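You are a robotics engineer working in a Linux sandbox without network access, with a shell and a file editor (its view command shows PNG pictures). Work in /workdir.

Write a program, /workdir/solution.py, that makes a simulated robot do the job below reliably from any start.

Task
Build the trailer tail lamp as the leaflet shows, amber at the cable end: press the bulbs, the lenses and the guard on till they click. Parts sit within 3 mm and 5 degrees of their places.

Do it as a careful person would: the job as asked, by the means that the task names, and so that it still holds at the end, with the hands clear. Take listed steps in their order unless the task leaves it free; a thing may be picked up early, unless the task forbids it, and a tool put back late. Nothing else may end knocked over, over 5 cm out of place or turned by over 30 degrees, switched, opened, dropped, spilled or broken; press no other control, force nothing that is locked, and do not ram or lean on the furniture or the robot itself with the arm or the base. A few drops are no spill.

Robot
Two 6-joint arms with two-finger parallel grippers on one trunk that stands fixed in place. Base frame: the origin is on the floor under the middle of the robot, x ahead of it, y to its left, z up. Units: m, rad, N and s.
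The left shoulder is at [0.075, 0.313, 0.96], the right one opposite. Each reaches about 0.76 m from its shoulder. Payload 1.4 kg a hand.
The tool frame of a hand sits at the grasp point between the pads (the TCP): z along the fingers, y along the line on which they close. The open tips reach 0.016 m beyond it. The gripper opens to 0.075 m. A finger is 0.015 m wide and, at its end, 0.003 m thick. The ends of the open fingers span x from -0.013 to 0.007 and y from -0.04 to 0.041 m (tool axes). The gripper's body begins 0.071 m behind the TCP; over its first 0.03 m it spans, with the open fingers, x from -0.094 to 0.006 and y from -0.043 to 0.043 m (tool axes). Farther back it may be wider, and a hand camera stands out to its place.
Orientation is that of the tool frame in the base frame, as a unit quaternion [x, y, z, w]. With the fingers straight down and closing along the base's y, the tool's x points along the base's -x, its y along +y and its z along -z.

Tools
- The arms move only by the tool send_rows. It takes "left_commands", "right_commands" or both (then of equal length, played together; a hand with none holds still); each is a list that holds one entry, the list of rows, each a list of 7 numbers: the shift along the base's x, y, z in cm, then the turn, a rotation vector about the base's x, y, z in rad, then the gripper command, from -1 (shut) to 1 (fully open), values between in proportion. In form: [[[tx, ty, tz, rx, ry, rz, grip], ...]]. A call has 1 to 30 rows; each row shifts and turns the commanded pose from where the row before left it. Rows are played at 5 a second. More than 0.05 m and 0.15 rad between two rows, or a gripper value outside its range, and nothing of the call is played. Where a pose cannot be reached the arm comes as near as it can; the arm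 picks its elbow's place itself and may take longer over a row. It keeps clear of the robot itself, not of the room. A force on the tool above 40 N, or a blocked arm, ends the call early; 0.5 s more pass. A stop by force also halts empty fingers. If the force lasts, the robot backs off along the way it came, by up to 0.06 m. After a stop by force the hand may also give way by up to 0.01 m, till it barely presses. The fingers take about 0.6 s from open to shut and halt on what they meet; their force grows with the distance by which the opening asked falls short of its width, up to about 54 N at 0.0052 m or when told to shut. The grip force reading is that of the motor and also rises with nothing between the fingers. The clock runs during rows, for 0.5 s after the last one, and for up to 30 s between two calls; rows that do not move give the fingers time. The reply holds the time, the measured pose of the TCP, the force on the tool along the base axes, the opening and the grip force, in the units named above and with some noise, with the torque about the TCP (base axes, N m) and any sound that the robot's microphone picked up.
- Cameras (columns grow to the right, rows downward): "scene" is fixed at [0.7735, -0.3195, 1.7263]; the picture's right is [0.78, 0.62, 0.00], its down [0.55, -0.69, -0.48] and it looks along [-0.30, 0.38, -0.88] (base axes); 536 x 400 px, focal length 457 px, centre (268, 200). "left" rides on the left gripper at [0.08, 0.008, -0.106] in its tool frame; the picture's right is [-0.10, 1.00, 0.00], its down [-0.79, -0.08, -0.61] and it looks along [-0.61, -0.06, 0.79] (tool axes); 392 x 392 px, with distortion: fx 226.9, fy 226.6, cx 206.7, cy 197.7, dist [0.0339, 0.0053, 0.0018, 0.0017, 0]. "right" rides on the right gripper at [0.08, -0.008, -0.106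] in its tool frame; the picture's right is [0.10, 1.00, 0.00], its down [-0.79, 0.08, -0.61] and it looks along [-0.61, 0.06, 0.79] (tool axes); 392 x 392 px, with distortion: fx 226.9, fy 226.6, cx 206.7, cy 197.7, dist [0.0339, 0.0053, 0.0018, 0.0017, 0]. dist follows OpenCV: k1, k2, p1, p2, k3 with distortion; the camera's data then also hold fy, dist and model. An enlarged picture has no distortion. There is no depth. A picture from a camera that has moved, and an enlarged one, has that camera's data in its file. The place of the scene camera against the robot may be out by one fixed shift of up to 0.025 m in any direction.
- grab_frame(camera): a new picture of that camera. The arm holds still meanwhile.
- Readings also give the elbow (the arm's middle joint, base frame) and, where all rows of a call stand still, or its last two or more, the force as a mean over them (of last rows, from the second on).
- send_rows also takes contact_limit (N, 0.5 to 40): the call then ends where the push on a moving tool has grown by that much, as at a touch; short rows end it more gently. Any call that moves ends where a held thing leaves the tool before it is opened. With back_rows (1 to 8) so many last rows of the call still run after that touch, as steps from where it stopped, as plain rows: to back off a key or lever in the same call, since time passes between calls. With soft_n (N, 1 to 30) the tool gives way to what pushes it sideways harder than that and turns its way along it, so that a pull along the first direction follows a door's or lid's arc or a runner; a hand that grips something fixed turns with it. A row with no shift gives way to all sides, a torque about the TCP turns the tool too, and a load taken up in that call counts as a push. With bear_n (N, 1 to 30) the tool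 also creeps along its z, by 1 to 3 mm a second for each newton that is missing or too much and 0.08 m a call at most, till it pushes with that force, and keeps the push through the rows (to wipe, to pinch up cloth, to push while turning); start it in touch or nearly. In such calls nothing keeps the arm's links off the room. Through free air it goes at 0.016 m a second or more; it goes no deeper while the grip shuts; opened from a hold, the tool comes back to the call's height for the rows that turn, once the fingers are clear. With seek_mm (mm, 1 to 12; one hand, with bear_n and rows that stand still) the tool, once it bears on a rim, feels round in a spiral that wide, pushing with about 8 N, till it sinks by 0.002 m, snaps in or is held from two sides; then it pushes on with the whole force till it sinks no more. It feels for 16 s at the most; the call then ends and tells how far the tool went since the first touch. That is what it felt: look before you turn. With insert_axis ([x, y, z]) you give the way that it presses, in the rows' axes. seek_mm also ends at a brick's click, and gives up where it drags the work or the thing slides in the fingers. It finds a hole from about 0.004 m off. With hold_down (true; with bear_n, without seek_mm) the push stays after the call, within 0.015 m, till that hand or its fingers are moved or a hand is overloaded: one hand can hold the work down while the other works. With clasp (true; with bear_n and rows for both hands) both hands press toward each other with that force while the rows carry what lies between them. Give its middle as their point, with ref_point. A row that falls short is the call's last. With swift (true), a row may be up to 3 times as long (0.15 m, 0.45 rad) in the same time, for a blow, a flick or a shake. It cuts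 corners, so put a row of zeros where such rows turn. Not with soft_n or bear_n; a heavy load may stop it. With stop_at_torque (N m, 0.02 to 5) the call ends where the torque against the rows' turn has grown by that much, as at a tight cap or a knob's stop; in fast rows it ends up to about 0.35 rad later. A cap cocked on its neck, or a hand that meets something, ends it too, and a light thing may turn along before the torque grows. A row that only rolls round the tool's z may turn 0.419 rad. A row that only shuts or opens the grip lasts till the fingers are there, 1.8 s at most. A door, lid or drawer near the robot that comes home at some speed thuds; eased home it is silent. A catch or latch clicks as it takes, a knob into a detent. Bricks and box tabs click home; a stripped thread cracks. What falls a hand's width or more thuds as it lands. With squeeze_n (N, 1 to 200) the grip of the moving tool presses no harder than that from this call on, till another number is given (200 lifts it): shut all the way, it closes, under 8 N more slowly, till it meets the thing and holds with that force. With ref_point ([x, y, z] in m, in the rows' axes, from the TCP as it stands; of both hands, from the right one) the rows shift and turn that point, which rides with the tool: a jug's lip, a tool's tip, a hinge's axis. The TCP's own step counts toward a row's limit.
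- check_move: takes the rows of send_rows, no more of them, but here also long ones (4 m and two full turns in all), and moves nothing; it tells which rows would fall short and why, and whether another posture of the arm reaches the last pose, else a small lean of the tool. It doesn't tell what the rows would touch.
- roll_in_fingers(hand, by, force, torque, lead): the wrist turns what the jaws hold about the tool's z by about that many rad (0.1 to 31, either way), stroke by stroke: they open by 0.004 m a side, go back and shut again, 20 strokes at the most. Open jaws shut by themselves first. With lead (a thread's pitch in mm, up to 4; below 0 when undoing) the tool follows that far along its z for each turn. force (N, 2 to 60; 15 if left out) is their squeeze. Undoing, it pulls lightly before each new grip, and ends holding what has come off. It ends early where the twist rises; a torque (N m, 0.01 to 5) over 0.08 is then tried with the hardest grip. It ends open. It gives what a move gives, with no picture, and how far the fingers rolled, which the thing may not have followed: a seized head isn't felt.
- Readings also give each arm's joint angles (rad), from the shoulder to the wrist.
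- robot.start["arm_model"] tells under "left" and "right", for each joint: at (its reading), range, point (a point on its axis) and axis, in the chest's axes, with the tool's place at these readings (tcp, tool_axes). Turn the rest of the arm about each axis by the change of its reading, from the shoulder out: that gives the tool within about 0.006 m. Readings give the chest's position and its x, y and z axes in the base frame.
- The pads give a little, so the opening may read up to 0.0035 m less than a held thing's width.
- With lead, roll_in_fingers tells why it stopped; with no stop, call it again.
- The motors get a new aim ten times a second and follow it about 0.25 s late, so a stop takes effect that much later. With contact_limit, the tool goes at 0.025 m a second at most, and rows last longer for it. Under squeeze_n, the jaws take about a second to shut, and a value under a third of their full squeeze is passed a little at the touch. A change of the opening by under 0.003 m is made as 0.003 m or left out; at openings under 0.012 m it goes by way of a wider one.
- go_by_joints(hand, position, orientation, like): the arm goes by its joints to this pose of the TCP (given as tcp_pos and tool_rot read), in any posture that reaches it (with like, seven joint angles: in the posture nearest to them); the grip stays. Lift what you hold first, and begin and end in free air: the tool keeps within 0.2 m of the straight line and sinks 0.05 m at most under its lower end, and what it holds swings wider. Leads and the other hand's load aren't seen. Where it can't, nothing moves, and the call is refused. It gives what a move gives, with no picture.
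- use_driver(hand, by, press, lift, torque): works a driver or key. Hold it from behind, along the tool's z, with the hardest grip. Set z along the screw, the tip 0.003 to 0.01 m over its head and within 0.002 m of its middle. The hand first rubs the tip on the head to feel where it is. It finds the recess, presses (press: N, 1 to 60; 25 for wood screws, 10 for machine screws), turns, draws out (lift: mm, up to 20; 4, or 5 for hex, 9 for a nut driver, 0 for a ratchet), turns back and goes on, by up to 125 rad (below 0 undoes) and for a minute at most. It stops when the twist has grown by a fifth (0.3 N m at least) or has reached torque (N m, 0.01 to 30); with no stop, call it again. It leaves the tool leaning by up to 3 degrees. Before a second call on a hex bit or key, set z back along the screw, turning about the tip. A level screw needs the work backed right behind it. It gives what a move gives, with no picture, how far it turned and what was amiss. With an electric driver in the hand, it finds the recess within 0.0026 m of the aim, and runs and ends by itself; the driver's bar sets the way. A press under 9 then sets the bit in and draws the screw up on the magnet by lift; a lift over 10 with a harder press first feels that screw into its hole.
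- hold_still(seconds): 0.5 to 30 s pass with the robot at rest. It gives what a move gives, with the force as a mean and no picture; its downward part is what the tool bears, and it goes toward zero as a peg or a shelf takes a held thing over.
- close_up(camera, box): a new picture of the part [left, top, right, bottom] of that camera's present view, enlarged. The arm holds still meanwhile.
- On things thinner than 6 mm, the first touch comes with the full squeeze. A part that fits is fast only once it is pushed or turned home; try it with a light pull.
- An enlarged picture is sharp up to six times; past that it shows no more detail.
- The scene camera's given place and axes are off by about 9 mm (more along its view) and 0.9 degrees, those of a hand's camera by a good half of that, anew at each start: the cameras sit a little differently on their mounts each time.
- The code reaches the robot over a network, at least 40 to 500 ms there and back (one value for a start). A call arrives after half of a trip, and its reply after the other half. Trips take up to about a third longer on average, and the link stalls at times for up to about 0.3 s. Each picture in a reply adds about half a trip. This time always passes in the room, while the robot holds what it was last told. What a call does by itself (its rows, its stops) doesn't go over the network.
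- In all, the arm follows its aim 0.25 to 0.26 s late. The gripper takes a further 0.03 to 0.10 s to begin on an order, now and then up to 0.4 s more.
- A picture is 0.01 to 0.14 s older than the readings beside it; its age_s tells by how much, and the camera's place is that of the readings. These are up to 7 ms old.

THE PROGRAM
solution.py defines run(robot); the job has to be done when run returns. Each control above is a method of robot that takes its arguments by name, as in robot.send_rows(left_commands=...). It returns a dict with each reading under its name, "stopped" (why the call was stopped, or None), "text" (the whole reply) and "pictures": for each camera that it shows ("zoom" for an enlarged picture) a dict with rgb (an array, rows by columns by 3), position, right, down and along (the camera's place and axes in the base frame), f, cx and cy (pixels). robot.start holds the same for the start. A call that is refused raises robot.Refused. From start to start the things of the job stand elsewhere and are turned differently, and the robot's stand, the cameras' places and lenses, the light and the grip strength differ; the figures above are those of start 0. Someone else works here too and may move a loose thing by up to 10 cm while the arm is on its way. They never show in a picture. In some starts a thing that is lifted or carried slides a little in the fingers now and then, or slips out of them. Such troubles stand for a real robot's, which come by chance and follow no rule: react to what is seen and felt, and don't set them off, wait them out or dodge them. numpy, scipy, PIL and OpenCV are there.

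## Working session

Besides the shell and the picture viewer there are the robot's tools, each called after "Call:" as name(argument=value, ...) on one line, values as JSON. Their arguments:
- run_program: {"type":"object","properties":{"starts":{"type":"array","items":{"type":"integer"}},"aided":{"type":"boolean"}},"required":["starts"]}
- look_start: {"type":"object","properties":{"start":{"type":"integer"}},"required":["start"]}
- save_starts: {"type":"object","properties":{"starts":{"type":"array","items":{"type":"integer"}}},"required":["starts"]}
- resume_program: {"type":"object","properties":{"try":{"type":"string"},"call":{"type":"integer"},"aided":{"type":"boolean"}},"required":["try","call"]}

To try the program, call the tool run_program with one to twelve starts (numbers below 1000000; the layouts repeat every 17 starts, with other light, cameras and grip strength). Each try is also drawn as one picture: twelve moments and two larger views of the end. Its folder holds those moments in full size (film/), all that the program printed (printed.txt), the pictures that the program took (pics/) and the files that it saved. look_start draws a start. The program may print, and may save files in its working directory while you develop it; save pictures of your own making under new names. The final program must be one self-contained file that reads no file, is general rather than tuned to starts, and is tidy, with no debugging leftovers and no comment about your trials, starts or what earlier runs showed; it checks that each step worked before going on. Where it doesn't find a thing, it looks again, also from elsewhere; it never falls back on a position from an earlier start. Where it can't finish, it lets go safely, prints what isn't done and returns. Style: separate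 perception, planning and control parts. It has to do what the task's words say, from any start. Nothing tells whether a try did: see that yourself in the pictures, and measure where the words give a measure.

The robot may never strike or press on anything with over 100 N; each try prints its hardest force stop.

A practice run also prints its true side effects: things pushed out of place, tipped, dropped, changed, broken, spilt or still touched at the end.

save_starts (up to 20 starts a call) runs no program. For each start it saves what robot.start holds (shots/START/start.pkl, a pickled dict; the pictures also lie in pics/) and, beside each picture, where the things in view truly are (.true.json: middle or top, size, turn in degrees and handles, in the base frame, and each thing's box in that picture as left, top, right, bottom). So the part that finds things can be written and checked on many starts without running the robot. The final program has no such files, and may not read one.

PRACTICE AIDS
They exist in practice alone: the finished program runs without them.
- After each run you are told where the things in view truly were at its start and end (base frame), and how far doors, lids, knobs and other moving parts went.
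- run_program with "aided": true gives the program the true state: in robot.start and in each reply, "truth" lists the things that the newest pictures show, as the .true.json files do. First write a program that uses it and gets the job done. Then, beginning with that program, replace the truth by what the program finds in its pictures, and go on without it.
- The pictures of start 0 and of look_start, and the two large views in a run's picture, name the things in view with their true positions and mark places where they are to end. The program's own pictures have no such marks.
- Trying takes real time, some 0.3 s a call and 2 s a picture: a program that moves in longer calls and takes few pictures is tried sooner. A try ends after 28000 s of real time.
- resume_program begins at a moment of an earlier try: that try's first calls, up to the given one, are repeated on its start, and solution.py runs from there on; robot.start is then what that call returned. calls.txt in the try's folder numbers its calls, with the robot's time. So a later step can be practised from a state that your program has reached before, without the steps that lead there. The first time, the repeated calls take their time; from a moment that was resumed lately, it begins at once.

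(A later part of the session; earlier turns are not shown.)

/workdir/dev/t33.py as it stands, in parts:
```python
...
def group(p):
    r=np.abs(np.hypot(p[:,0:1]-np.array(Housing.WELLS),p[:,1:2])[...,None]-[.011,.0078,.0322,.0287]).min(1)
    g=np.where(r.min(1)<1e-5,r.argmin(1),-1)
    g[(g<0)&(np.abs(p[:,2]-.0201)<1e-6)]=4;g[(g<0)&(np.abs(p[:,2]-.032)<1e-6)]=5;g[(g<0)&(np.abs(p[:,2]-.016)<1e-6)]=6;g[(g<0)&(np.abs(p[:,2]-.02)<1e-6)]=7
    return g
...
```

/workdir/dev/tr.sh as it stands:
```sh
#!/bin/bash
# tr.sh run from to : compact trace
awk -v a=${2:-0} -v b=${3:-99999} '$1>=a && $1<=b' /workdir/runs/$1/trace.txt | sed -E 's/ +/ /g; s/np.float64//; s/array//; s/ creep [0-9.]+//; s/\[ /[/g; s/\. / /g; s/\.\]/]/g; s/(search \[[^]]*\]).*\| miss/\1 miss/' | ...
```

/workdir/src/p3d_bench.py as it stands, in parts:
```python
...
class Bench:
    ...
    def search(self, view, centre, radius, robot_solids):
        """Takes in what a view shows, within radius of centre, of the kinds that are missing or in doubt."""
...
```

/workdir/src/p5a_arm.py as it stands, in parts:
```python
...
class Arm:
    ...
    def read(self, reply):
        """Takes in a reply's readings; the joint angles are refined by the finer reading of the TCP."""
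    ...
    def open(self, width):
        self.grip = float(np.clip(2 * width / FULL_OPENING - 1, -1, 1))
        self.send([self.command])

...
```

View /workdir/runs/063_start138/film.png

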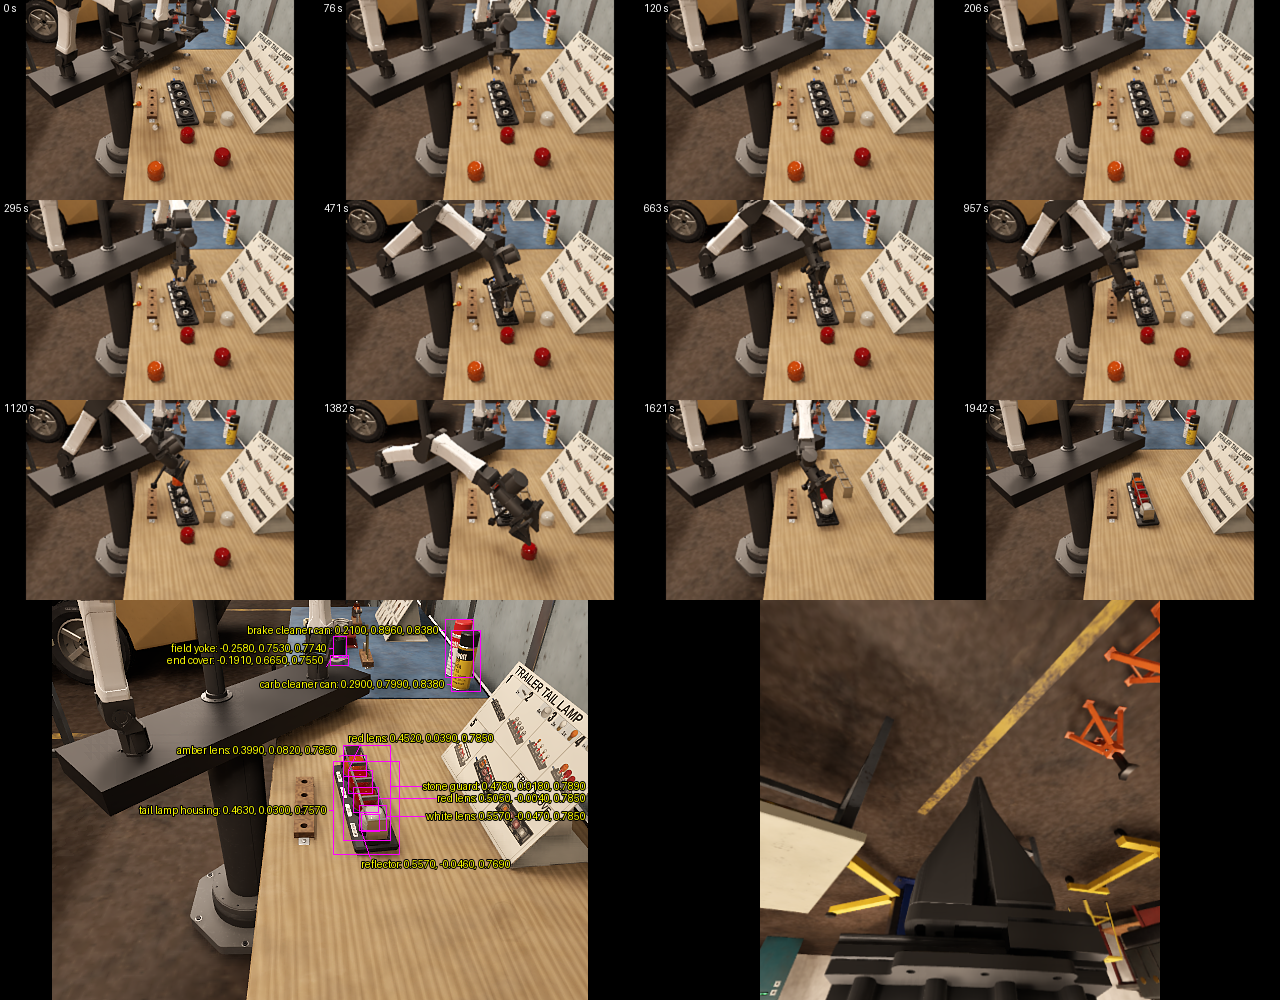

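```bash
cd /workdir/dev; W=200 ./tr.sh 063_start138 735 901
```

```text
 739 fit guard sup 0.89 q 0.85 [4.1 5.3 2.7] [5 1 4]
 739 FETCH right cost 1.4 tilt 54 az 50 at [411 254 740] w 6
 741 scene guard 0.90 [0.7 -0.2 0.2]
 746 fit guard sup 0.90 q 0.86 [0.3 -0.1 3.5] [7 -0 2]
 753 miss 2.1/7.0 1.5/1.3 0.9/0.9 |
 753 fit guard sup 0.85 q 0.84 [-0.6 -0.3 2.6] [6 -0 -1]
 757 miss v 1.0/1.1 1.0/-1.1 1.0/-1.1
 757 shut 5.7
 762 fit guard sup 0.67 q 0.73 [-0 -0 -1.5] [-54 47 -46]
 762 fit guard sup 0.80 q 0.80 [-0.3 -0.3 -1.6] [-59 48 -66]
 762 in hand [0 0 0 0 0 0]
 762 PUT right cost 0.0 tilt 58 az 54 at [458 39 761] w 6
 764 fit housing sup 0.61 q 0.09 [-0.7 -0.7 0.9] [-14 8 -2]
 768 fit guard sup 0.69 q 0.74 [0.2 0.2 -0 ] [-2 1 -4]
 768 fit guard sup 0.69 q 0.74 [0.3 0.4 -0.1] [-2 1 -5]
 768 in hand [0 0 0 0 0 0]
 775 miss 1.3/0.8 1.6/-0.2 1.1/-0.0 |
 775 fit guard sup 0.73 q 0.75 [0.1 0.1 -0 ] [-2 0 -5]
 775 fit guard sup 0.58 q 0.67 [0.5 0.7 -0.4] [2 3 5]
 775 in hand [0 0 0 0 0 0]
 777 miss v 5.3/7.1 5.3/7.1
 777 !!! SETBACK the guard did not go into its seat
 777 PUT right cost 1.2 tilt 58 az 54 at [457 38 761] w 6
 779 fit housing sup 0.64 q 0.07 [0.1 0.1 0.7] [-12 9 4]
 783 fit guard sup 0.69 q 0.74 [0.2 0.3 0 ] [-1 2 -2]
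 783 fit guard sup 0.68 q 0.74 [0.4 0.5 0 ] [-1 3 -3]
 783 in hand [0.3 -0.3 -0.4 -0.6 -2.5 -1.9]
 790 miss 2.4/-2.1 1.3/0.9 0.3/1.0 |
 790 fit guard sup 0.68 q 0.73 [0.1 0.1 0 ] [1 -1 -6]
 790 fit guard sup 0.70 q 0.74 [0.2 0.3 0 ] [0 -1 -8]
 790 in hand [0.3 -0.3 -0.4 -0.6 -2.5 -1.9]
 792 miss v 4.8/7.4 4.8/7.4
 792 !!! SETBACK the guard did not go into its seat
 792 PUT right cost 2.4 tilt 58 az 54 at [457 39 761] w 6
 794 fit housing sup 0.67 q 0.08 [-0.1 -0.4 0.8] [-16 10 1]
 798 fit guard sup 0.69 q 0.74 [0.2 0.2 0.1] [2 2 -3]
 798 fit guard sup 0.67 q 0.73 [0.2 0.3 0.1] [2 2 -2]
 798 in hand [0.5 -0.3 -0.6 -1.4 -1.8 -5.8]
 803 miss 1.1/1.6 |
 803 fit guard sup 0.69 q 0.72 [0.1 0.1 -0 ] [0 -1 2]
 803 fit guard sup 0.69 q 0.72 [0.1 0.2 -0 ] [0 -1 2]
 803 in hand [0.5 -0.3 -0.6 -1.4 -1.8 -5.8]
 805 miss v 5.5/7.1 5.5/7.1
 805 !!! SETBACK the guard did not go into its seat
 805 PUT right cost 3.6 tilt 58 az 54 at [457 38 761] w 6
 807 fit housing sup 0.65 q 0.09 [0.1 0.1 1 ] [-15 9 -1]
 811 fit guard sup 0.69 q 0.74 [0.2 0.2 0.1] [0 -0 -2]
 811 fit guard sup 0.70 q 0.74 [0.3 0.3 0.1] [0 -0 -2]
 811 in hand [0.7 -0.5 -0.8 -3.4 -1.4 -6.8]
 816 miss 0.9/1.0 |
 816 fit guard sup 0.75 q 0.75 [-0 -0 -0] [0 -1 1]
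 816 fit guard sup 0.75 q 0.75 [-0 -0.1 -0 ] [0 -1 2]
 816 in hand [0.7 -0.5 -0.8 -3.4 -1.4 -6.8]
 818 miss v 5.4/8.0 5.4/8.0
 818 !!! SETBACK the guard did not go into its seat
 818 PUT right cost 4.8 tilt 58 az 54 at [457 38 761] w 6
 818 LAY None
 818 ASIDE right cost 1.6 tilt 50 az 50 at [411 254 744] w 6
 823 fit guard sup 0.73 q 0.70 [-0.2 -0.3 0.2] [0 1 11]
 823 fit guard sup 0.73 q 0.70 [-0.4 -0.5 0.2] [1 1 15]
 823 in hand [0.7 -0.4 -0.4 5.5 -1.8 -0.6]
 829 miss 1.1/3.0 | v 0.6/4.0 2.2/0.4 2.2/0.4 3.3/0.4
 829 FETCH right cost 4.3 tilt 39 az 45 at [411 254 740] w 6
 831 scene guard 0.69 [4.3 -2 2.2]
 836 fit guard sup 0.86 q 0.83 [2.9 1.9 3.2] [5 -2 63]
 841 miss 0.7/-2.2 |
 841 fit guard sup 0.89 q 0.83 [-0.2 0 3.2] [5 -2 2]
 845 miss v 1.4/4.4 0.2/-2.2(-4,-6,1N) 0.2/-2.2(-4,-6,1N)
 845 shut 5.3
 850 fit guard sup 0.84 q 0.79 [-0.3 -0.1 0 ] [4 -4 -6]
 850 in hand [-0.6 -0.3 1.2 -11.4 11.5 -6 ]
 850 PUT right cost 2.2 tilt 40 az 50 at [457 38 761] w 6
 852 fit housing sup 0.55 q 0.24 [-0.1 -1 2.5] [-25 10 7]
 856 fit guard sup 0.87 q 0.80 [0.1 0.1 -0 ] [-0 -3 -1]
 856 in hand [-0.6 -0.3 1.2 -11.4 11.5 -6 ]
 862 miss 2.8/5.3 1.1/1.5 |
 862 fit guard sup 0.88 q 0.81 [0.1 0 -0 ] [-2 -4 -0]
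 862 in hand [-0.6 -0.3 1.2 -11.4 11.5 -6 ]
 864 miss v 3.8/4.5 3.8/4.5
 864 !!! SETBACK the guard did not go into its seat
 864 PUT right cost 3.4 tilt 40 az 50 at [457 37 761] w 6
 866 fit housing sup 0.62 q 0.34 [-0.2 0.9 2 ] [-15 14 4]
 870 fit guard sup 0.87 q 0.81 [0.1 0.3 -0.1] [3 -3 -3]
 870 in hand [-0.7 -0.2 1.1 -13.1 15.7 -8.2]
 876 miss 3.8/12.7 0.8/-1.4 |
 876 fit guard sup 0.88 q 0.80 [-0.1 0 -0 ] [-2 -1 1]
 876 in hand [-0.7 -0.2 1.1 -13.1 15.7 -8.2]
 881 miss v 1.0/-0.0 1.0/-0.0
 881 fit guard sup 0.85 q 0.78 [-0.1 -0.3 0 ] [-5 -4 -2]
 881 in hand [-0.7 -0.2 1.1 -13.1 15.7 -8.2]
 884 miss 1.0/-0.0 0.8/-0.0 0.8/-0.0
 884 PRESS right cost 1.1 tilt 18 az 50 at [457 38 758] w 0
 886 fit housing sup 0.88 q 0.66 [0.9 1.2 0.3] [-6 2 -5]
 887 shut 0.0
 897 miss 0.4/5.2 0.6/-0.2 |
 897 TEXT ['heard: snap']
 898 push 0.3,-0.1,-0.1(2,1,7) -0.4,0.6,-0.6(3,2,10) -0.1,0.1,-1.4(1,2,11) -0.6,-0.2,-2.2(-5,-4,12) -0.5,-0.2,-3.0(-1,-1,15) -0.8,-0.1,-3.4(-1,-0,17) -1.6,-0.2,-5.2(-5,-3,19) -0.5,-0.1,-0.5(-11,-6,0)
 901 END t=1942 cpu=85
```

```bash
cd /workdir; cat src/p5c_fitter.py
```

```text
# ======================================================================================================
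# Control, 3: handling the parts
# ======================================================================================================

class Fitter:
    """Brings one part after the other to its seat. Each step ends early if what it sees calls for a new plan."""
    MOST_STEPS, MOST_REPEATS = 50, 10
    NUDGES = (0, 0, 0.0012, -0.0012, 0.0022, -0.0022)   # of the aim, towards the camera's side, after each refusal
    APPROACH = 0.028        # the height above a grip at which the hand is lined up

    def __init__(self, scout):
        self.scout, self.bench, self.planner = scout, scout.bench, scout.planner
        self.move = None        # the last one begun
        self.placed = None      # the part that is on its seat but not yet known to be home
        self.taken_back = None  # the last one that would not go home
        self.suspects = []      # parts that may have been moved into the hand's way
        self.clicks = 0         # how many had been heard before the present part went in
        self.refusals = 0       # how often the present part would not go in
        self.replans = 0        # how often a plan was given up since the fingers last shut or opened

    @property
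    def carrier(self):
        return next((arm for arm in self.scout.arms.values() if arm.load), None)

    def fit(self, shape, colour, x):
        """Fits a part at x along the housing; tells whether it is home."""
        method, setbacks, doubts = METHODS[shape], Counter(), 0
        self.refusals, self.clicks = 0, self.heard()
        seat, release = pose(at=(x, 0, shape.seat)), pose(at=(x, 0, method.release))
        for _ in range(self.MOST_STEPS):
            try:
                arm = self.carrier
                if self.suspects:
                    shapes, self.suspects = [part.shape for part in self.suspects], []
                    self.scout.hunt(shapes, most_looks=4)
                elif arm and (arm.load.part.shape, arm.load.part.colour) != (shape, colour):
                    self.set_aside(arm)
                elif arm:
                    self.deliver(arm, seat, release)
                elif self.placed is None:
                    self.fetch(shape, colour, seat, release)
                    doubts = 0
                elif doubts >= 2:
                    self.take_back(shifted(self.placed.pose, 0.003 * UP))
                else:
                    home = self.press(seat) if method.presses else self.inspect(seat)
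                    if home:
                        self.placed = None
                        return True
                    doubts += home is not None
            except Setback as setback:
                self.recover(setback)
                setbacks[str(setback)] += 1
                if max(setbacks.values()) >= self.MOST_REPEATS:
                    break
        return False

    def recover(self, setback):
        print("Setback:", setback)
        arm = self.carrier
        if arm and arm.width < arm.load.hold.width - 0.004 and (arm.load.part.shape is not BULB or arm.width < 0.019):
            arm.load.part.pose = arm.tcp @ inverse(arm.load.tcp)
            self.bench.lose(arm.load.part)
            arm.load = None
            arm.open(FULL_OPENING / 2)
        elif self.move:
            self.planner.failures.append((self.move.side, self.move.tcp))
            if isinstance(setback, Blocked):
                self.suspects = self.bench.parts_near(self.move.tcp[:3, 3], 0.17)
                self.bench.doubt(self.suspects)
                if arm:
                    arm.load.refusals += 2
        self.move = None

    def strayed(self, planned, found, distance, angle):
        """Whether a pose is too far from its plan. The more plans were given up, the more is put up with."""
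        too_far = np.greater(gap(planned, found), np.multiply((distance, angle), max(1, self.replans / 2))).any()
        self.replans += too_far
        return too_far

    def hover(self, move):
        """Takes the move's arm to its place above the work; None if it had to be calibrated instead."""
        arm = self.scout.arms[move.side]
        if not arm.model.ready:
            return self.scout.calibrate(arm)
        self.move = move
        self.scout.travel(arm, arm.model.joints(lifted(arm.model, move.tcp, RISE)))
        if self.scout.guard_has_moved(arm):
            self.move = None
            raise Setback("the guard has been moved")
        return arm

    def fetch(self, shape, colour, seat, release):
        """Takes a part of this kind; or, if none can be had as it stands, does something about that."""
        bench, planner = self.bench, self.planner
        missing = [each for each, _ in bench.missing() if each in METHODS]
        if shape in missing:
            self.scout.hunt([shape, BLOCK] if shape is BULB else [shape])
        if bench.searches < 8:
            self.scout.hunt(missing + [BLOCK] * (BULB in missing), most_looks=7)
        goal, stock = bench.housing.pose @ release, bench.stock(shape, colour)
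        on_seat = bench.parts_near(goal[:3, 3], 0.03)
        parts = [part for part in on_seat if part in stock] or stock
        for part in parts if shape.in_well else ():     # it may have fallen into place
            if part is not self.taken_back and part.sits_on(bench.housing.pose @ seat):
                bench.loose.remove(part)
                return self.count_in(part, seat)
        choice = planner.remove([part for part in on_seat if part not in stock]) or planner.fetch(parts, goal)
        dragging = shape is LENS and (choice is None or choice[1].cost > Planner.RELAY + 2) and planner.drag(parts)
        if dragging:
            return self.drag(*dragging)
        choice = choice or planner.clear_away(parts) or planner.remove(parts)
        if choice is None:
            for part in parts:
                bench.lose(part, refuted=True)
            raise Setback(f"no {shape.name} for this place can be taken")
        part, move = choice
        arm = self.hover(move)
        if arm:
            arm.open(move.hold.opening)
            tcp = self.line_up(arm, part, move, 0.001)
            if tcp is not None:
                self.grasp(arm, part, move.hold, tcp)

    def line_up(self, arm, part, move, tolerance):
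        """Brings the hand above a part, by eye. Gives its working pose; None if the plan no longer fits."""
        planned, aim = part.pose, None
        for _ in range(4):
            if self.scout.is_hidden(arm, part):
                break
            seen = self.scout.look_at(arm, part)
            if seen is None or seen.colour != part.colour:
                self.bench.lose(part, refuted=seen is None)
                raise Setback(f"the {part.shape.name} is not where it was")
            part.pose, part.quality = at_rest(part.shape, seen.pose), max(part.quality, seen.quality)
            if self.strayed(planned, part.pose, 0.006, 0.12):
                return None
            tcp = seen.pose @ inverse(planned) @ move.tcp
            if aim is not None and gap(tcp, aim)[0] < 1.5 * tolerance:
                return tcp
            aim = tcp
            arm.settle(aim, self.APPROACH, FINGERTIPS, tolerance)
        if aim is None:
            raise Setback(f"the {part.shape.name} is hidden from this side")
        return aim

    def drag(self, lens, move, shift):
        """Draws a lens nearer, a little at a time, for as long as it is seen to follow the fingers."""
        arm = self.hover(move)
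        if arm is None:
            return
        arm.shut(40)
        tcp = self.line_up(arm, lens, move, 0.0025)
        if tcp is None:
            return
        arm.glide(tcp, self.APPROACH, -0.003, step=0.003)
        for _ in range(3):
            arm.drag(tcp, shift / 3)
            tcp, before = shifted(tcp, shift / 3), lens.pose
            lens.pose = shifted(before, shift / 6)
            seen = self.scout.look_at(arm, lens, 0.02)
            lens.pose = at_rest(LENS, seen.pose) if seen else lens.pose
            follows = seen is not None and gap(lens.pose, before)[0] > 0.007
            if not follows:
                break
        arm.glide(tcp, 0, RISE)
        self.replans = 0
        if not follows:
            raise Setback("the lens does not follow the fingers")

    def grasp(self, arm, part, held, tcp):
        method, self.replans = METHODS[part.shape], 0
        sideways, above = arm.lower(tcp, self.APPROACH, 0, FINGERTIPS)
        if sideways < (0.005 if part.shape is LENS else 0.003) and above < 0.003:
            arm.send([shifted(arm.command, 0.004 * UP)])
            arm.shut(6 if part.shape is BULB and held not in method.holds else method.squeeze)
            if (0.02 if part.shape is BULB else held.width - 0.004) < arm.width < held.width + 0.003:
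                self.bench.loose.remove(part)
                part.quality = max(part.quality, SURE)
                arm.load = Load(part, held, held.tcp @ inverse(tcp) @ arm.tcp, held in method.holds)
            else:
                arm.open(held.opening)
        arm.glide(tcp, 0.004, RISE)
        if arm.load is None:
            raise (Blocked if above > 0.008 else Setback)(f"the fingers missed the {part.shape.name}")
        self.scout.look_in_hand(arm)

    def deliver(self, arm, seat, release):
        load, goal = arm.load, self.bench.housing.pose @ release
        if arm.width < 0.003:
            raise Setback(f"the {load.part.shape.name} is no longer in the hand")
        put = self.planner.put(arm.side, load.part, load.hold, goal)
        if not load.firm or put.cost > Planner.RELAY + 2:
            relay = self.planner.lay_down(arm.side, load.part, load.hold, goal)
            if relay:
                return self.lay_down(relay)
        if put.cost < np.inf and load.refusals < 4:
            return self.insert(put, seat)
        self.set_aside(arm)

    def set_aside(self, arm):
        move = self.planner.set_aside(arm.side, arm.load.part, arm.load.hold)
        if move is None:
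            raise Setback(f"there is no place to put the {arm.load.part.shape.name}")
        self.lay_down(move)

    def let_go(self, arm, tcp, may_lift=False):
        """Opens the hand and takes it up from a working pose. Fingers that are too low could open against a rim."""
        arm.relax()
        height = 0.0
        while may_lift and height < 0.02 and arm.miss(tcp, FINGERTIPS)[1] < -0.001:
            arm.glide(tcp, height, height + 0.003)
            height += 0.003
        arm.open(arm.load.hold.opening if arm.miss(tcp, FINGERTIPS)[1] > -0.0025 else arm.width + 0.005)
        arm.load, self.replans = None, 0
        if abs(tcp[2, 1]) > 0.7:
            arm.slide(tcp, tcp @ WITHDRAWAL)
            tcp = tcp @ WITHDRAWAL
        arm.glide(tcp, max(height, 0.004), RISE)

    def lay_down(self, move):
        arm = self.hover(move)
        self.scout.look_in_hand(arm)
        part, tcp = arm.load.part, move.part @ arm.load.tcp
        if self.strayed(move.tcp, tcp, 0.006, 0.2):
            return
        arm.settle(tcp, 0.015, FINGERTIPS, 0.002)
        if arm.lower(tcp, 0.015, -0.001, FINGERTIPS)[1] > 0.01 + 0.002 * arm.load.refusals:
            arm.glide(tcp, 0.004, RISE)
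            raise Blocked(f"the place for the {part.shape.name} is taken")
        part.pose = nearest_rest(part.shape, move.part)
        self.bench.loose.append(part)
        self.let_go(arm, tcp)

    def insert(self, move, seat):
        place = inverse(self.bench.housing.pose) @ move.part
        arm = self.hover(move)
        housing = self.scout.look_at_housing(arm)
        if housing is None:
            return
        load, shape, aim = arm.load, arm.load.part.shape, None
        method, nudge = METHODS[shape], self.NUDGES[self.refusals % len(self.NUDGES)]
        goal = shifted(housing @ place, nudge * unit(move.tcp[:3, 0] * (1, 1, 0)))
        entry = method.entry - method.release
        for _ in range(3):
            self.scout.look_in_hand(arm)
            tcp, feet = goal @ load.tcp, apply(inverse(load.tcp), shape.feet)
            if self.strayed(move.tcp, tcp, 0.01, 0.2):
                return
            if aim is not None and np.abs(apply(aim, feet) - apply(tcp, feet))[:, :2].max() < 0.0012:
                break
            aim = tcp
            arm.settle(tcp, entry, feet, 0.0012 if shape is GUARD else 0.0007)
        self.clicks = self.heard()
        entered = np.less(arm.lower(aim, entry, 0, apply(inverse(aim) @ goal, shape.feet), 0.003), (0.005, 0.0025)).all()
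        if entered:
            self.scout.look_in_hand(arm)
            entered = arm.miss(goal @ load.tcp, apply(inverse(load.tcp), shape.feet))[0] < 0.005
        if not entered and self.heard() == self.clicks:
            self.refusals, load.refusals, load.measured = self.refusals + 1, load.refusals + 1, False
            arm.glide(aim, 0, RISE)
            raise Setback(f"the {shape.name} did not go into its seat")
        self.count_in(load.part, seat)
        self.let_go(arm, aim, may_lift=self.heard() == self.clicks)

    def count_in(self, part, seat):
        self.placed, part.pose = part, self.bench.housing.pose @ seat
        self.bench.fitted.append((part, seat))

    def heard(self):
        return sum(arm.clicks for arm in self.scout.arms.values())

    def inspect(self, seat):
        """Whether the placed part is seen to sit on its seat; None if the housing had to be found anew."""
        arm = self.scout.arms[self.move.side] if self.move else next(a for a in self.scout.arms.values() if a.model.ready)
        housing = self.scout.look_at_housing(arm)
        if housing is None:
            return None
        seen = self.scout.look_at(arm, self.placed, 0.008)
        return seen is not None and gap(seen.pose, housing @ seat)[0] < 0.005

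    def press(self, seat):
        """Presses on the placed part with shut fingers. Whether it clicked; None if nothing was pressed."""
        if self.heard() > self.clicks:
            return True
        move = self.planner.press(self.placed)
        if move is None:
            raise Setback(f"no hand can press the {self.placed.shape.name}")
        place = inverse(self.bench.housing.pose) @ move.tcp
        arm = self.hover(move)
        housing = arm and self.scout.look_at_housing(arm)
        if housing is None:
            return None
        if self.placed.shape is BULB:
            seen = self.scout.look_in_well(arm, self.placed, housing @ seat)
            if seen[2, 2] < 0.97:
                self.take_back(seen)
                raise Setback("the bulb leans in its socket")
        tcp = housing @ place
        arm.shut(40)
        arm.settle(tcp, 0.014, FINGERTIPS, 0.0008)
        arm.glide(tcp, 0.014, -0.003, step=0.003)
        arm.push(tcp, apply(inverse(move.hold.tcp), UP * self.placed.shape.solids[-1].high[2]))
        arm.glide(tcp, 0, RISE, step=0.008)
        return self.heard() > self.clicks

    def take_back(self, m):
        """Counts a part that will not go home as loose again, in this pose, to be taken and put anew."""
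        self.bench.fitted.pop()
        self.bench.loose.append(self.placed)
        self.placed.pose, self.taken_back = m, self.placed
        self.placed = self.move = None

    def finish(self):
        """Lays down what is still held and takes both hands clear."""
        for _ in range(4):
            if self.carrier:
                self.set_aside(self.carrier)
        for arm in self.scout.arms.values():
            self.scout.park(arm)
```

```bash
cd /workdir/runs; python3 - <<'E'
import glob,re
for d in sorted(glob.glob('0[456]*_start*')):
    if int(d[:3]) not in (44,45,46,50,59,63): continue
    try: L=open(d+'/trace.txt').read().splitlines()
    except: continue
    out=[]
    for i,l in enumerate(L):
        if ' PUT ' in l and re.search(r' w 6\b',l):
            t=re.search(r'(left|right).*tilt (\d+) az (-?\d+)',re.sub(' +',' ',l))
            q=None;res='?'
            for m in L[i+1:]:
                m=re.sub(' +',' ',m)
                if 'fit housing' in m and q is None: q=re.search(r'sup ([\d.]+) q ([\d.]+)',m).groups()
                if 'SETBACK' in m: res='X';break
                if 'PRESS' in m or 'END' in m: res='ok';break
                if ' PUT ' in m or 'LAY' in m: res='-';break
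            if t and res!='-': out.append('%s t%s q%s %s'%(t.group(1)[0],t.group(2),q[1] if q else None,res))
    print(d[:3],d[9:],int(d[9:])%17,' | '.join(out))
E
```

```text
044 80 12 l t9 q0.75 ok
044 81 13 r t52 q0.13 ok
044 82 14 l t20 q0.68 ok
044 83 15 l t20 q0.76 ok
044 84 16 
044 85 0 l t9 q0.74 ok
044 86 1 r t20 q0.65 ok
044 87 2 r t40 q0.44 ok
044 88 3 r t9 q0.79 ok
044 89 4 r t9 q0.76 ok
045 90 5 r t20 q0.70 ok
045 91 6 r t20 q0.73 ok
045 92 7 r t9 q0.77 ok
045 93 8 
045 94 9 l t29 q0.50 ok
045 95 10 r t9 q0.76 ok
045 96 11 r t9 q0.79 ok
045 97 12 l t9 q0.77 ok
045 98 13 r t29 q0.34 ok
045 99 14 l t20 q0.66 ok
046 100 15 l t20 q0.77 ok
046 101 16 l t9 q0.76 ok
046 102 0 l t9 q0.73 ok
046 103 1 r t9 q0.79 ok
046 104 2 r t45 q0.10 ok
046 105 3 r t9 q0.74 ok
046 106 4 r t9 q0.78 ok
046 107 5 r t20 q0.73 ok
046 108 6 
046 110 8 
050 109 7 r t9 q0.77 ok
050 110 8 l t9 q0.76 ok
050 111 9 
050 112 10 r t9 q0.73 ok
050 113 11 
050 114 12 l t20 q0.74 ok
050 115 13 r t40 q0.35 ok
050 116 14 l t35 q0.62 ok
050 117 15 l t20 q0.71 ok
050 118 16 l t9 q0.79 ok
059 119 0 l t20 q0.71 ok
059 120 1 r t9 q0.80 ok
059 121 2 r t45 q0.26 ok
059 122 3 r t20 q0.74 ok
059 123 4 r t20 q0.67 ok
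059 124 5 r t20 q0.73 ok
059 125 6 r t20 qNone X | r t20 q0.71 ok
059 126 7 r t9 q0.78 ok
059 127 8 l t9 q0.76 ok
059 128 9 l t35 q0.37 ok
063 129 10 r t9 q0.80 ok
063 130 11 r t20 q0.74 ok
063 131 12 l t20 q0.70 ok
063 132 13 r t40 q0.24 ok
063 133 14 l t29 q0.64 ok
063 134 15 l t20 q0.68 ok
063 135 16 l t20 q0.72 ok
063 136 0 l t20 q0.70 ok
063 137 1 r t20 q0.74 ok
063 138 2 r t58 q0.09 X | r t58 q0.07 X | r t58 q0.08 X | r t58 q0.09 X | r t40 q0.24 X | r t40 q0.34 ok
```

```bash
cd /workdir/dev; cat sh.py; cat ../src/p5b_scout.py
```

```text
"sh.py run cols scale call... : pictures of these calls with fits drawn"
from logs import *
run=sys.argv[1];L=load(run);ims=[]
for c in sys.argv[4:]:
    r=run=c.split(":")[0] if ":" in c else run
    if ':' in c: r,c=c.split(':');L=load(r)
    es=[e for e in L if e['call']==int(c)]
    if not es: im=pic(r,numbers(r)[int(c)])['rgb'][...,::-1].copy()
    else:
        e=es[-1];v=view_at(r,e);k=2 if v.size[0]<500 else 1
        if 'search' in e:
            im=draw(v,None,None,k)
            for n,m in e['things']: draw(v,SH[n],m,k,im=im)
        else: im=draw(v,SH[e['shape']],e['fit'],k,solids=solids_at(e) if not e['held'] or e['shape']=='housing' else ())
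    im=cv2.resize(im,(784,784*im.shape[0]//im.shape[1]),interpolation=cv2.INTER_AREA);cv2.putText(im,c,(8,30),0,1,(0,255,255),2);ims.append(im)
mont(ims,'/workdir/v/a.png',int(sys.argv[2]),float(sys.argv[3]))


# ======================================================================================================
# Control, 2: getting about, and looking
# ======================================================================================================

class Scout:
    """Takes one arm at a time about the bench, and keeps track of what stands where."""

    def __init__(self, robot):
        self.robot, self.bench = robot, Bench()
        self.arms = {side: Arm(robot, side) for side in SIDES}
        self.planner = Planner(self.bench, {side: arm.model for side, arm in self.arms.items()})
        self.lookouts = []      # the places from which the bench has been searched
        self.overlooked = None  # the housing's pose, if it has just been found anew
        self.scene_pose = given_pose(robot.start["pictures"]["scene"])
        self.scene_credit = 0   # how many more alarms the scene camera may raise; none till it is located

    def travel(self, arm, goal):
        """Takes an arm to a posture, with the other one parked."""
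        for other in self.arms.values():
            if other is not arm:
                self.park(other)
        self.move(arm, goal)

    def park(self, arm):
        if joint_distance(arm.q, PARKED[arm.side]) > 0.15:
            self.move(arm, PARKED[arm.side])

    def move(self, arm, goal):
        waypoints = [goal]
        if self.bench.housing:
            waypoints = route(self.planner.relief(), arm.model, arm.q, goal, arm.width, arm.load_points)
        if waypoints is None:
            raise Setback(f"there is no free way for the {arm.side} arm")
        arm.follow(waypoints)

    def trunk_solids(self, arm):
        return [solid.placed(arm.model.foot) for solid in TRUNK]

    def robot_solids(self, but=None):
        return self.trunk_solids(but or self.arms["left"]) + [solid for arm in self.arms.values() if arm is not but
                                                              for solid in arm_solids(arm.model, arm.q)]

    def scene_view(self, picture):
        view = View(picture)
        view.locate(self.scene_pose @ inverse(given_pose(self.robot.start["pictures"]["scene"])) @ view.given)
        return view

    def overview(self):
        """The scene camera's whole view, with both arms out of it."""
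        for arm in self.arms.values():
            self.park(arm)
        return self.scene_view(mosaic(self.robot, "scene", 3))

    def survey(self):
        """Finds the housing, and whatever else the scene camera shows."""
        view = self.overview()
        fit = find_housing(view, (0.45, 0), 0.55)
        if fit is None:
            return self.sweep_for_housing()
        self.bench.move_housing(fit.pose)
        correction = self.bench.housing.pose @ inverse(fit.pose)
        self.scene_pose, self.scene_credit = correction @ self.scene_pose, 10
        view.locate(correction @ view.pose)
        self.bench.search(view, self.bench.housing.middle, 0.62, self.robot_solids())

    def guard_has_moved(self, arm):
        """Checks on the guard, which is tall and easily upset, if the hand is near it. In doubt, it is sought anew."""
        bench, posture = self.bench, arm.q + arm.lag
        guard = next((part for part in bench.parts_near(arm.tcp[:3, 3], 0.24) if part.shape is GUARD), None)
        if guard is None or not self.scene_credit:
            return False
        whole, solids = self.scene_view(self.robot.start["pictures"]["scene"]), self.robot_solids() + bench.solids(but=[guard])
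        if whole.shows(apply(guard.pose, GUARD.points), solids).mean() < 0.25:
            return False
        view = self.scene_view(close_up(self.robot, "scene", whole, guard.middle, 0.17))
        starts = spun(guard.pose, guard.middle, np.linspace(-0.04, 0.04, 3))
        if best_fit(view, GUARD, starts, 0.015, [0.01] * 3 + [0.02, 0.02, 0.1], solids).support > 0.57:
            return False
        view = self.overview()
        bench.lose(guard)
        bench.search(view, guard.middle, 0.2, self.robot_solids())
        self.hunt([GUARD], most_looks=5)
        self.scene_credit -= 1
        if not any(np.abs(apply(inverse(guard.pose) @ found.pose, GUARD.feet)[:, 1]).max() < 0.012
                   and gap(found.pose, guard.pose)[0] < 0.015 for found in bench.stock(GUARD)):
            return True
        self.travel(arm, posture)
        return False

    def sweep_for_housing(self):
        """Looks for the housing with each hand in turn, high above the bench."""
        for azimuth, arm in itertools.product((0.0, -0.6, 0.6), self.arms.values()):
            self.travel(arm, np.r_[azimuth, PARKED[arm.side][1:]])
            fit = find_housing(arm.fine_view(), ARM_FOOT[arm.side] + rot_z(azimuth) @ (0.4, 0, 0), 0.35)
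            if fit:
                return self.bench.move_housing(fit.pose)
        raise Setback("the housing was not found")

    def overlook_housing(self, arm):
        """Finds the housing anew, from high above it: the view and the fit."""
        housing, used = self.bench.housing, []
        points = apply(housing.pose, HOUSING.SPINE)
        for _ in range(3):
            choice = self.planner.viewpoint(points, np.array([1, 1, 1, 2, 1, 1, 1]), [arm.side], used)
            if choice:
                self.travel(arm, choice[1])
                view = arm.fine_view()
                fit = find_housing(view, housing.middle, 0.2, self.bench.mounted(), [housing.pose])
                if fit:
                    return view, fit
                used.append(view.eye)
        raise Setback(f"the {arm.side} hand does not see the housing")

    def calibrate(self, arm):
        """Learns where an arm's hand and camera truly are, from pictures of the housing."""
        def learn(view, fit):
            if fit.support > 0.5:
                model.learn(view.q, bench.housing.pose, view.from_world @ fit.pose, fit.covariance)
            return view, fit

        model, bench = arm.model, self.bench
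        other = next(each.model for each in self.arms.values() if each is not arm)
        model.forget(other)
        known, (view, fit) = bench.housing.pose, self.overlook_housing(arm)
        if gap(fit.pose, known)[0] > 0.07:
            bench.move_housing(fit.pose)
        sightings, starts = [learn(view, fit)], bench.housing.pose @ pose(rot_z(np.linspace(-0.08, 0.08, 5)))
        for q in self.planner.sighting_postures(arm.side, arm.q, 10):
            self.travel(arm, q)
            view = arm.view()
            fit = best_fit(view, HOUSING, starts, 0.03, [0.02] * 3 + [0.08] * 3, bench.solids(but=[bench.housing]))
            sightings.append(learn(view, fit))
        views, fits = zip(*sightings)
        counted = count_wells(views, fits)
        if counted is not fits:
            model.forget(other)
            bench.move_housing(counted[0].pose if gap(counted[0].pose, known)[0] > 0.07 else known)
            for view, fit in zip(views, counted):
                learn(view, fit)
        if model.agreeing() < 7:
            bench.move_housing(known)
            raise Setback(f"the {arm.side} hand's pictures of the housing disagree")
        model.ready = True
        if not other.ready:
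            other.forget(model)

    def hunt(self, shapes, most_looks=15):
        """Looks about, mostly with the hands' cameras, till nothing of these shapes is missing.

        Only the first few looks are spent on the leaflet, and on kinds of which some finds are in doubt.
        """
        for count in range(most_looks):
            early = count < 4
            missing = [shape for shape, _ in self.bench.missing(SURE * early) if shape in shapes and (shape is not LEAFLET or early)]
            if not missing:
                break
            if count == 1:
                self.search_tops([shape for shape in missing if shape.in_well])
            elif count == 4 and GUARD in missing and self.bench.is_lost(GUARD):
                self.search_tipped_guard()
            elif count == 5:
                self.bench.search(self.overview(), self.bench.housing.middle, 0.62, self.robot_solids())
            else:
                chances = self.planner.chances(dict.fromkeys(missing))
                for arm, view, middle in self.lookouts_on(SEARCH_GRID, chances, 1):
                    self.bench.search(view, middle, 0.35, self.robot_solids(but=arm))
                self.bench.looks += 0.2 * (chances > 0.5 * chances.max())

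    def lookouts_on(self, points, weights, count):
        """Looks at weighted points from up to count places. For each: the arm, its view, and the middle of what it is aimed at."""
        for _ in range(count):
            choice = self.planner.viewpoint(points, weights, used=self.lookouts[-8:])
            if choice:
                side, q, middle = choice
                arm = self.arms[side]
                if not arm.model.ready:
                    self.calibrate(arm)
                self.travel(arm, q)
                view = arm.fine_view()
                self.lookouts.append(view.eye)
                yield arm, view, middle

    def search_tops(self, shapes):
        """Looks from three sides for a part of one of these shapes that may have fallen on the housing or the block."""
        bench = self.bench
        part = next((part for part in reversed(bench.lost) if part.shape in shapes and part.is_aloft), None)
        if part:
            points = np.concatenate([apply(top.pose, np.linspace((-0.1, 0, 0.04), (0.1, 0, 0.04), 7)) for top in bench.tops()])
            weights = np.exp(-flat_distance(points, part.middle) / 0.07)
            views = [view for _, view, _ in self.lookouts_on(points, weights, 3)]
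            bench.search_tops(views, part.shape, np.average(points, 0, weights))

    def search_tipped_guard(self):
        """Looks from four sides for a guard that may have fallen over."""
        lost = next(part for part in reversed(self.bench.lost) if part.shape is GUARD)
        points = apply(nearest_rest(GUARD, lost.pose), [*itertools.product(np.linspace(-0.18, 0.18, 9), (-0.06, 0, 0.06), [0.03])])
        views = [view for _, view, _ in self.lookouts_on(points, np.exp(-flat_distance(points, lost.middle)), 3)]
        self.bench.search_tipped_guard([*views, self.overview()], lost.middle)

    def look_at_housing(self, arm):
        """The housing's pose as this hand sees it from where it is; None if it had to go and find it anew.

        If it has just been found anew and is still not made out from here, that find has to do.
        """
        bench = self.bench
        fit = bench.refit_housing(arm.view(), Thing(arm.load.part.shape, arm.tcp @ inverse(arm.load.tcp)).solids if arm.load else [])
        seen = fit.pose if fit.support > 0.45 else self.overlooked
        self.overlooked = self.overlook_housing(arm)[1].pose if seen is None else None
        bench.move_housing(self.overlooked if seen is None else seen)
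        return seen

    def is_hidden(self, arm, part):
        """Whether the trunk or another thing stands between a hand's camera and a part."""
        points, eye = part.middle + 0.01 * CORNERS, arm.model.camera(arm.q)[:3, 3]
        solids = [solid for solid in self.trunk_solids(arm) + self.bench.screens(part) if not solid.holds(part.middle, 0.003)]
        return np.any([solid.hides(points, eye) for solid in solids], 0).mean() > 0.5

    def look_at(self, arm, part, reach=0.018):
        """A part's pose and colour as this hand sees them, near where it is known to be; None if it is not there."""
        def fit_near(m):
            starts = spun(m, apply(m, shape.middle), np.unique(np.linspace(-swing, swing, 7)))
            return best_fit(view, shape, starts, reach, spread, solids, 0.0007, 0.04)

        shape, lying = part.shape, abs(part.pose[2, 2]) < 0.9
        on_top = shape is not GUARD and part.is_aloft       # there it is easily mistaken
        view = arm.close_view(part.middle, 1.2 * shape.size + reach)
        reach, swing = (min(reach, 0.25 * shape.size), 0) if on_top else (reach, 0.08 if shape is GUARD else 0.6 * lying)
        spread = (0.008, 0.008, min(0.0025, 3 * shape.height_doubt), 0.01, 0.01, 0.1)
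        solids = self.trunk_solids(arm)[:1] + self.bench.screens(part)
        fit = fit_near(part.pose)
        if fit.quality < 0.8 and shape is not GUARD and not on_top:    # it may point another way, or be nearer or farther
            nearer = np.outer((-0.012, -0.006, 0.006, 0.012), unit((view.eye - part.middle) * (1, 1, 0)))
            others = spun(part.pose, part.middle, circle(6)[1:]) if lying else shifted(part.pose, nearer)
            other = max(map(fit_near, others), key=lambda each: each.quality)
            fit = other if other.quality > fit.quality + 0.03 else fit
        if fit.quality < 0.8 and shape in (REFLECTOR, LENS) and not on_top:     # or it may be another way up
            x, y, z = apply(fit.pose, shape.middle)
            ways = [under_sight(view, shape, on_bench(x, y, 0), z - BENCH_Z, way) for way in (shape.rests, *shape.falls)]
            other = max((best_fit(view, shape, way, 0.01, spread, solids, 0.0007) for way in ways), key=lambda each: each.quality)
            fit = other if other.quality > fit.quality + 0.06 else fit
        if fit.quality < 0.55 and fit.support < 0.6:
            return None
        return seen_as(view, shape, fit)

    def look_in_well(self, arm, bulb, seat):
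        """The pose of a bulb that has been put on a seat, as this hand sees it."""
        upright, *others = parts_in_well(arm.close_view(seat[:3, 3], 0.08), BULB, seat, self.bench.screens(bulb))
        best = max(others, key=lambda each: each.quality)
        return best.pose if best.quality > upright.quality + 0.1 else upright.pose

    def look_in_hand(self, arm):
        """Measures how the load sits between the fingers. Once that is known, only a plain change counts."""
        load, tcp = arm.load, arm.tcp
        shape, expected = load.part.shape, tcp @ inverse(load.tcp)
        view = arm.close_view(apply(expected, shape.middle), 1.2 * shape.size + 0.008)
        fit, changed = part_in_hand(view, shape, expected, tcp, load.firm, self.bench.solids())
        if changed or fit.support > 0.5 and not load.measured:
            load.tcp, load.measured = inverse(fit.pose) @ tcp, True
        if np.greater(gap(load.tcp, load.hold.tcp), (0.005, 0.15)).any():
            load.hold = Hold(load.tcp, load.hold.width, load.hold.opening)
```

```bash
cd /workdir/dev; export OMP_NUM_THREADS=1; python3 sh.py 063_start138 2 0.85 764 775 852 876; W=160 ./tr.sh 063_start138 600 739 | grep -E "FETCH|ASIDE|LAY|PUT|CLEAR|!!!"
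```

```text
 612 PUT right cost 2.5 tilt 54 az 90 at [484 18 765] w 56
 644 FETCH None
 644 CLEAR ('guard', 'right cost 1.2 tilt 39 az 44 at [525 119 740] w 6')
 667 ASIDE right cost 0.8 tilt 42 az 50 at [407 249 741] w 6
 681 FETCH left cost 4.0 tilt 59 az -16 at [681 74 740] w 54
 697 PUT left cost 1.0 tilt 59 az -9 at [536 -26 765] w 54
 732 FETCH right cost 1.3 tilt 50 az 50 at [407 249 740] w 6
 739 FETCH right cost 1.4 tilt 54 az 50 at [411 254 740] w 6
```

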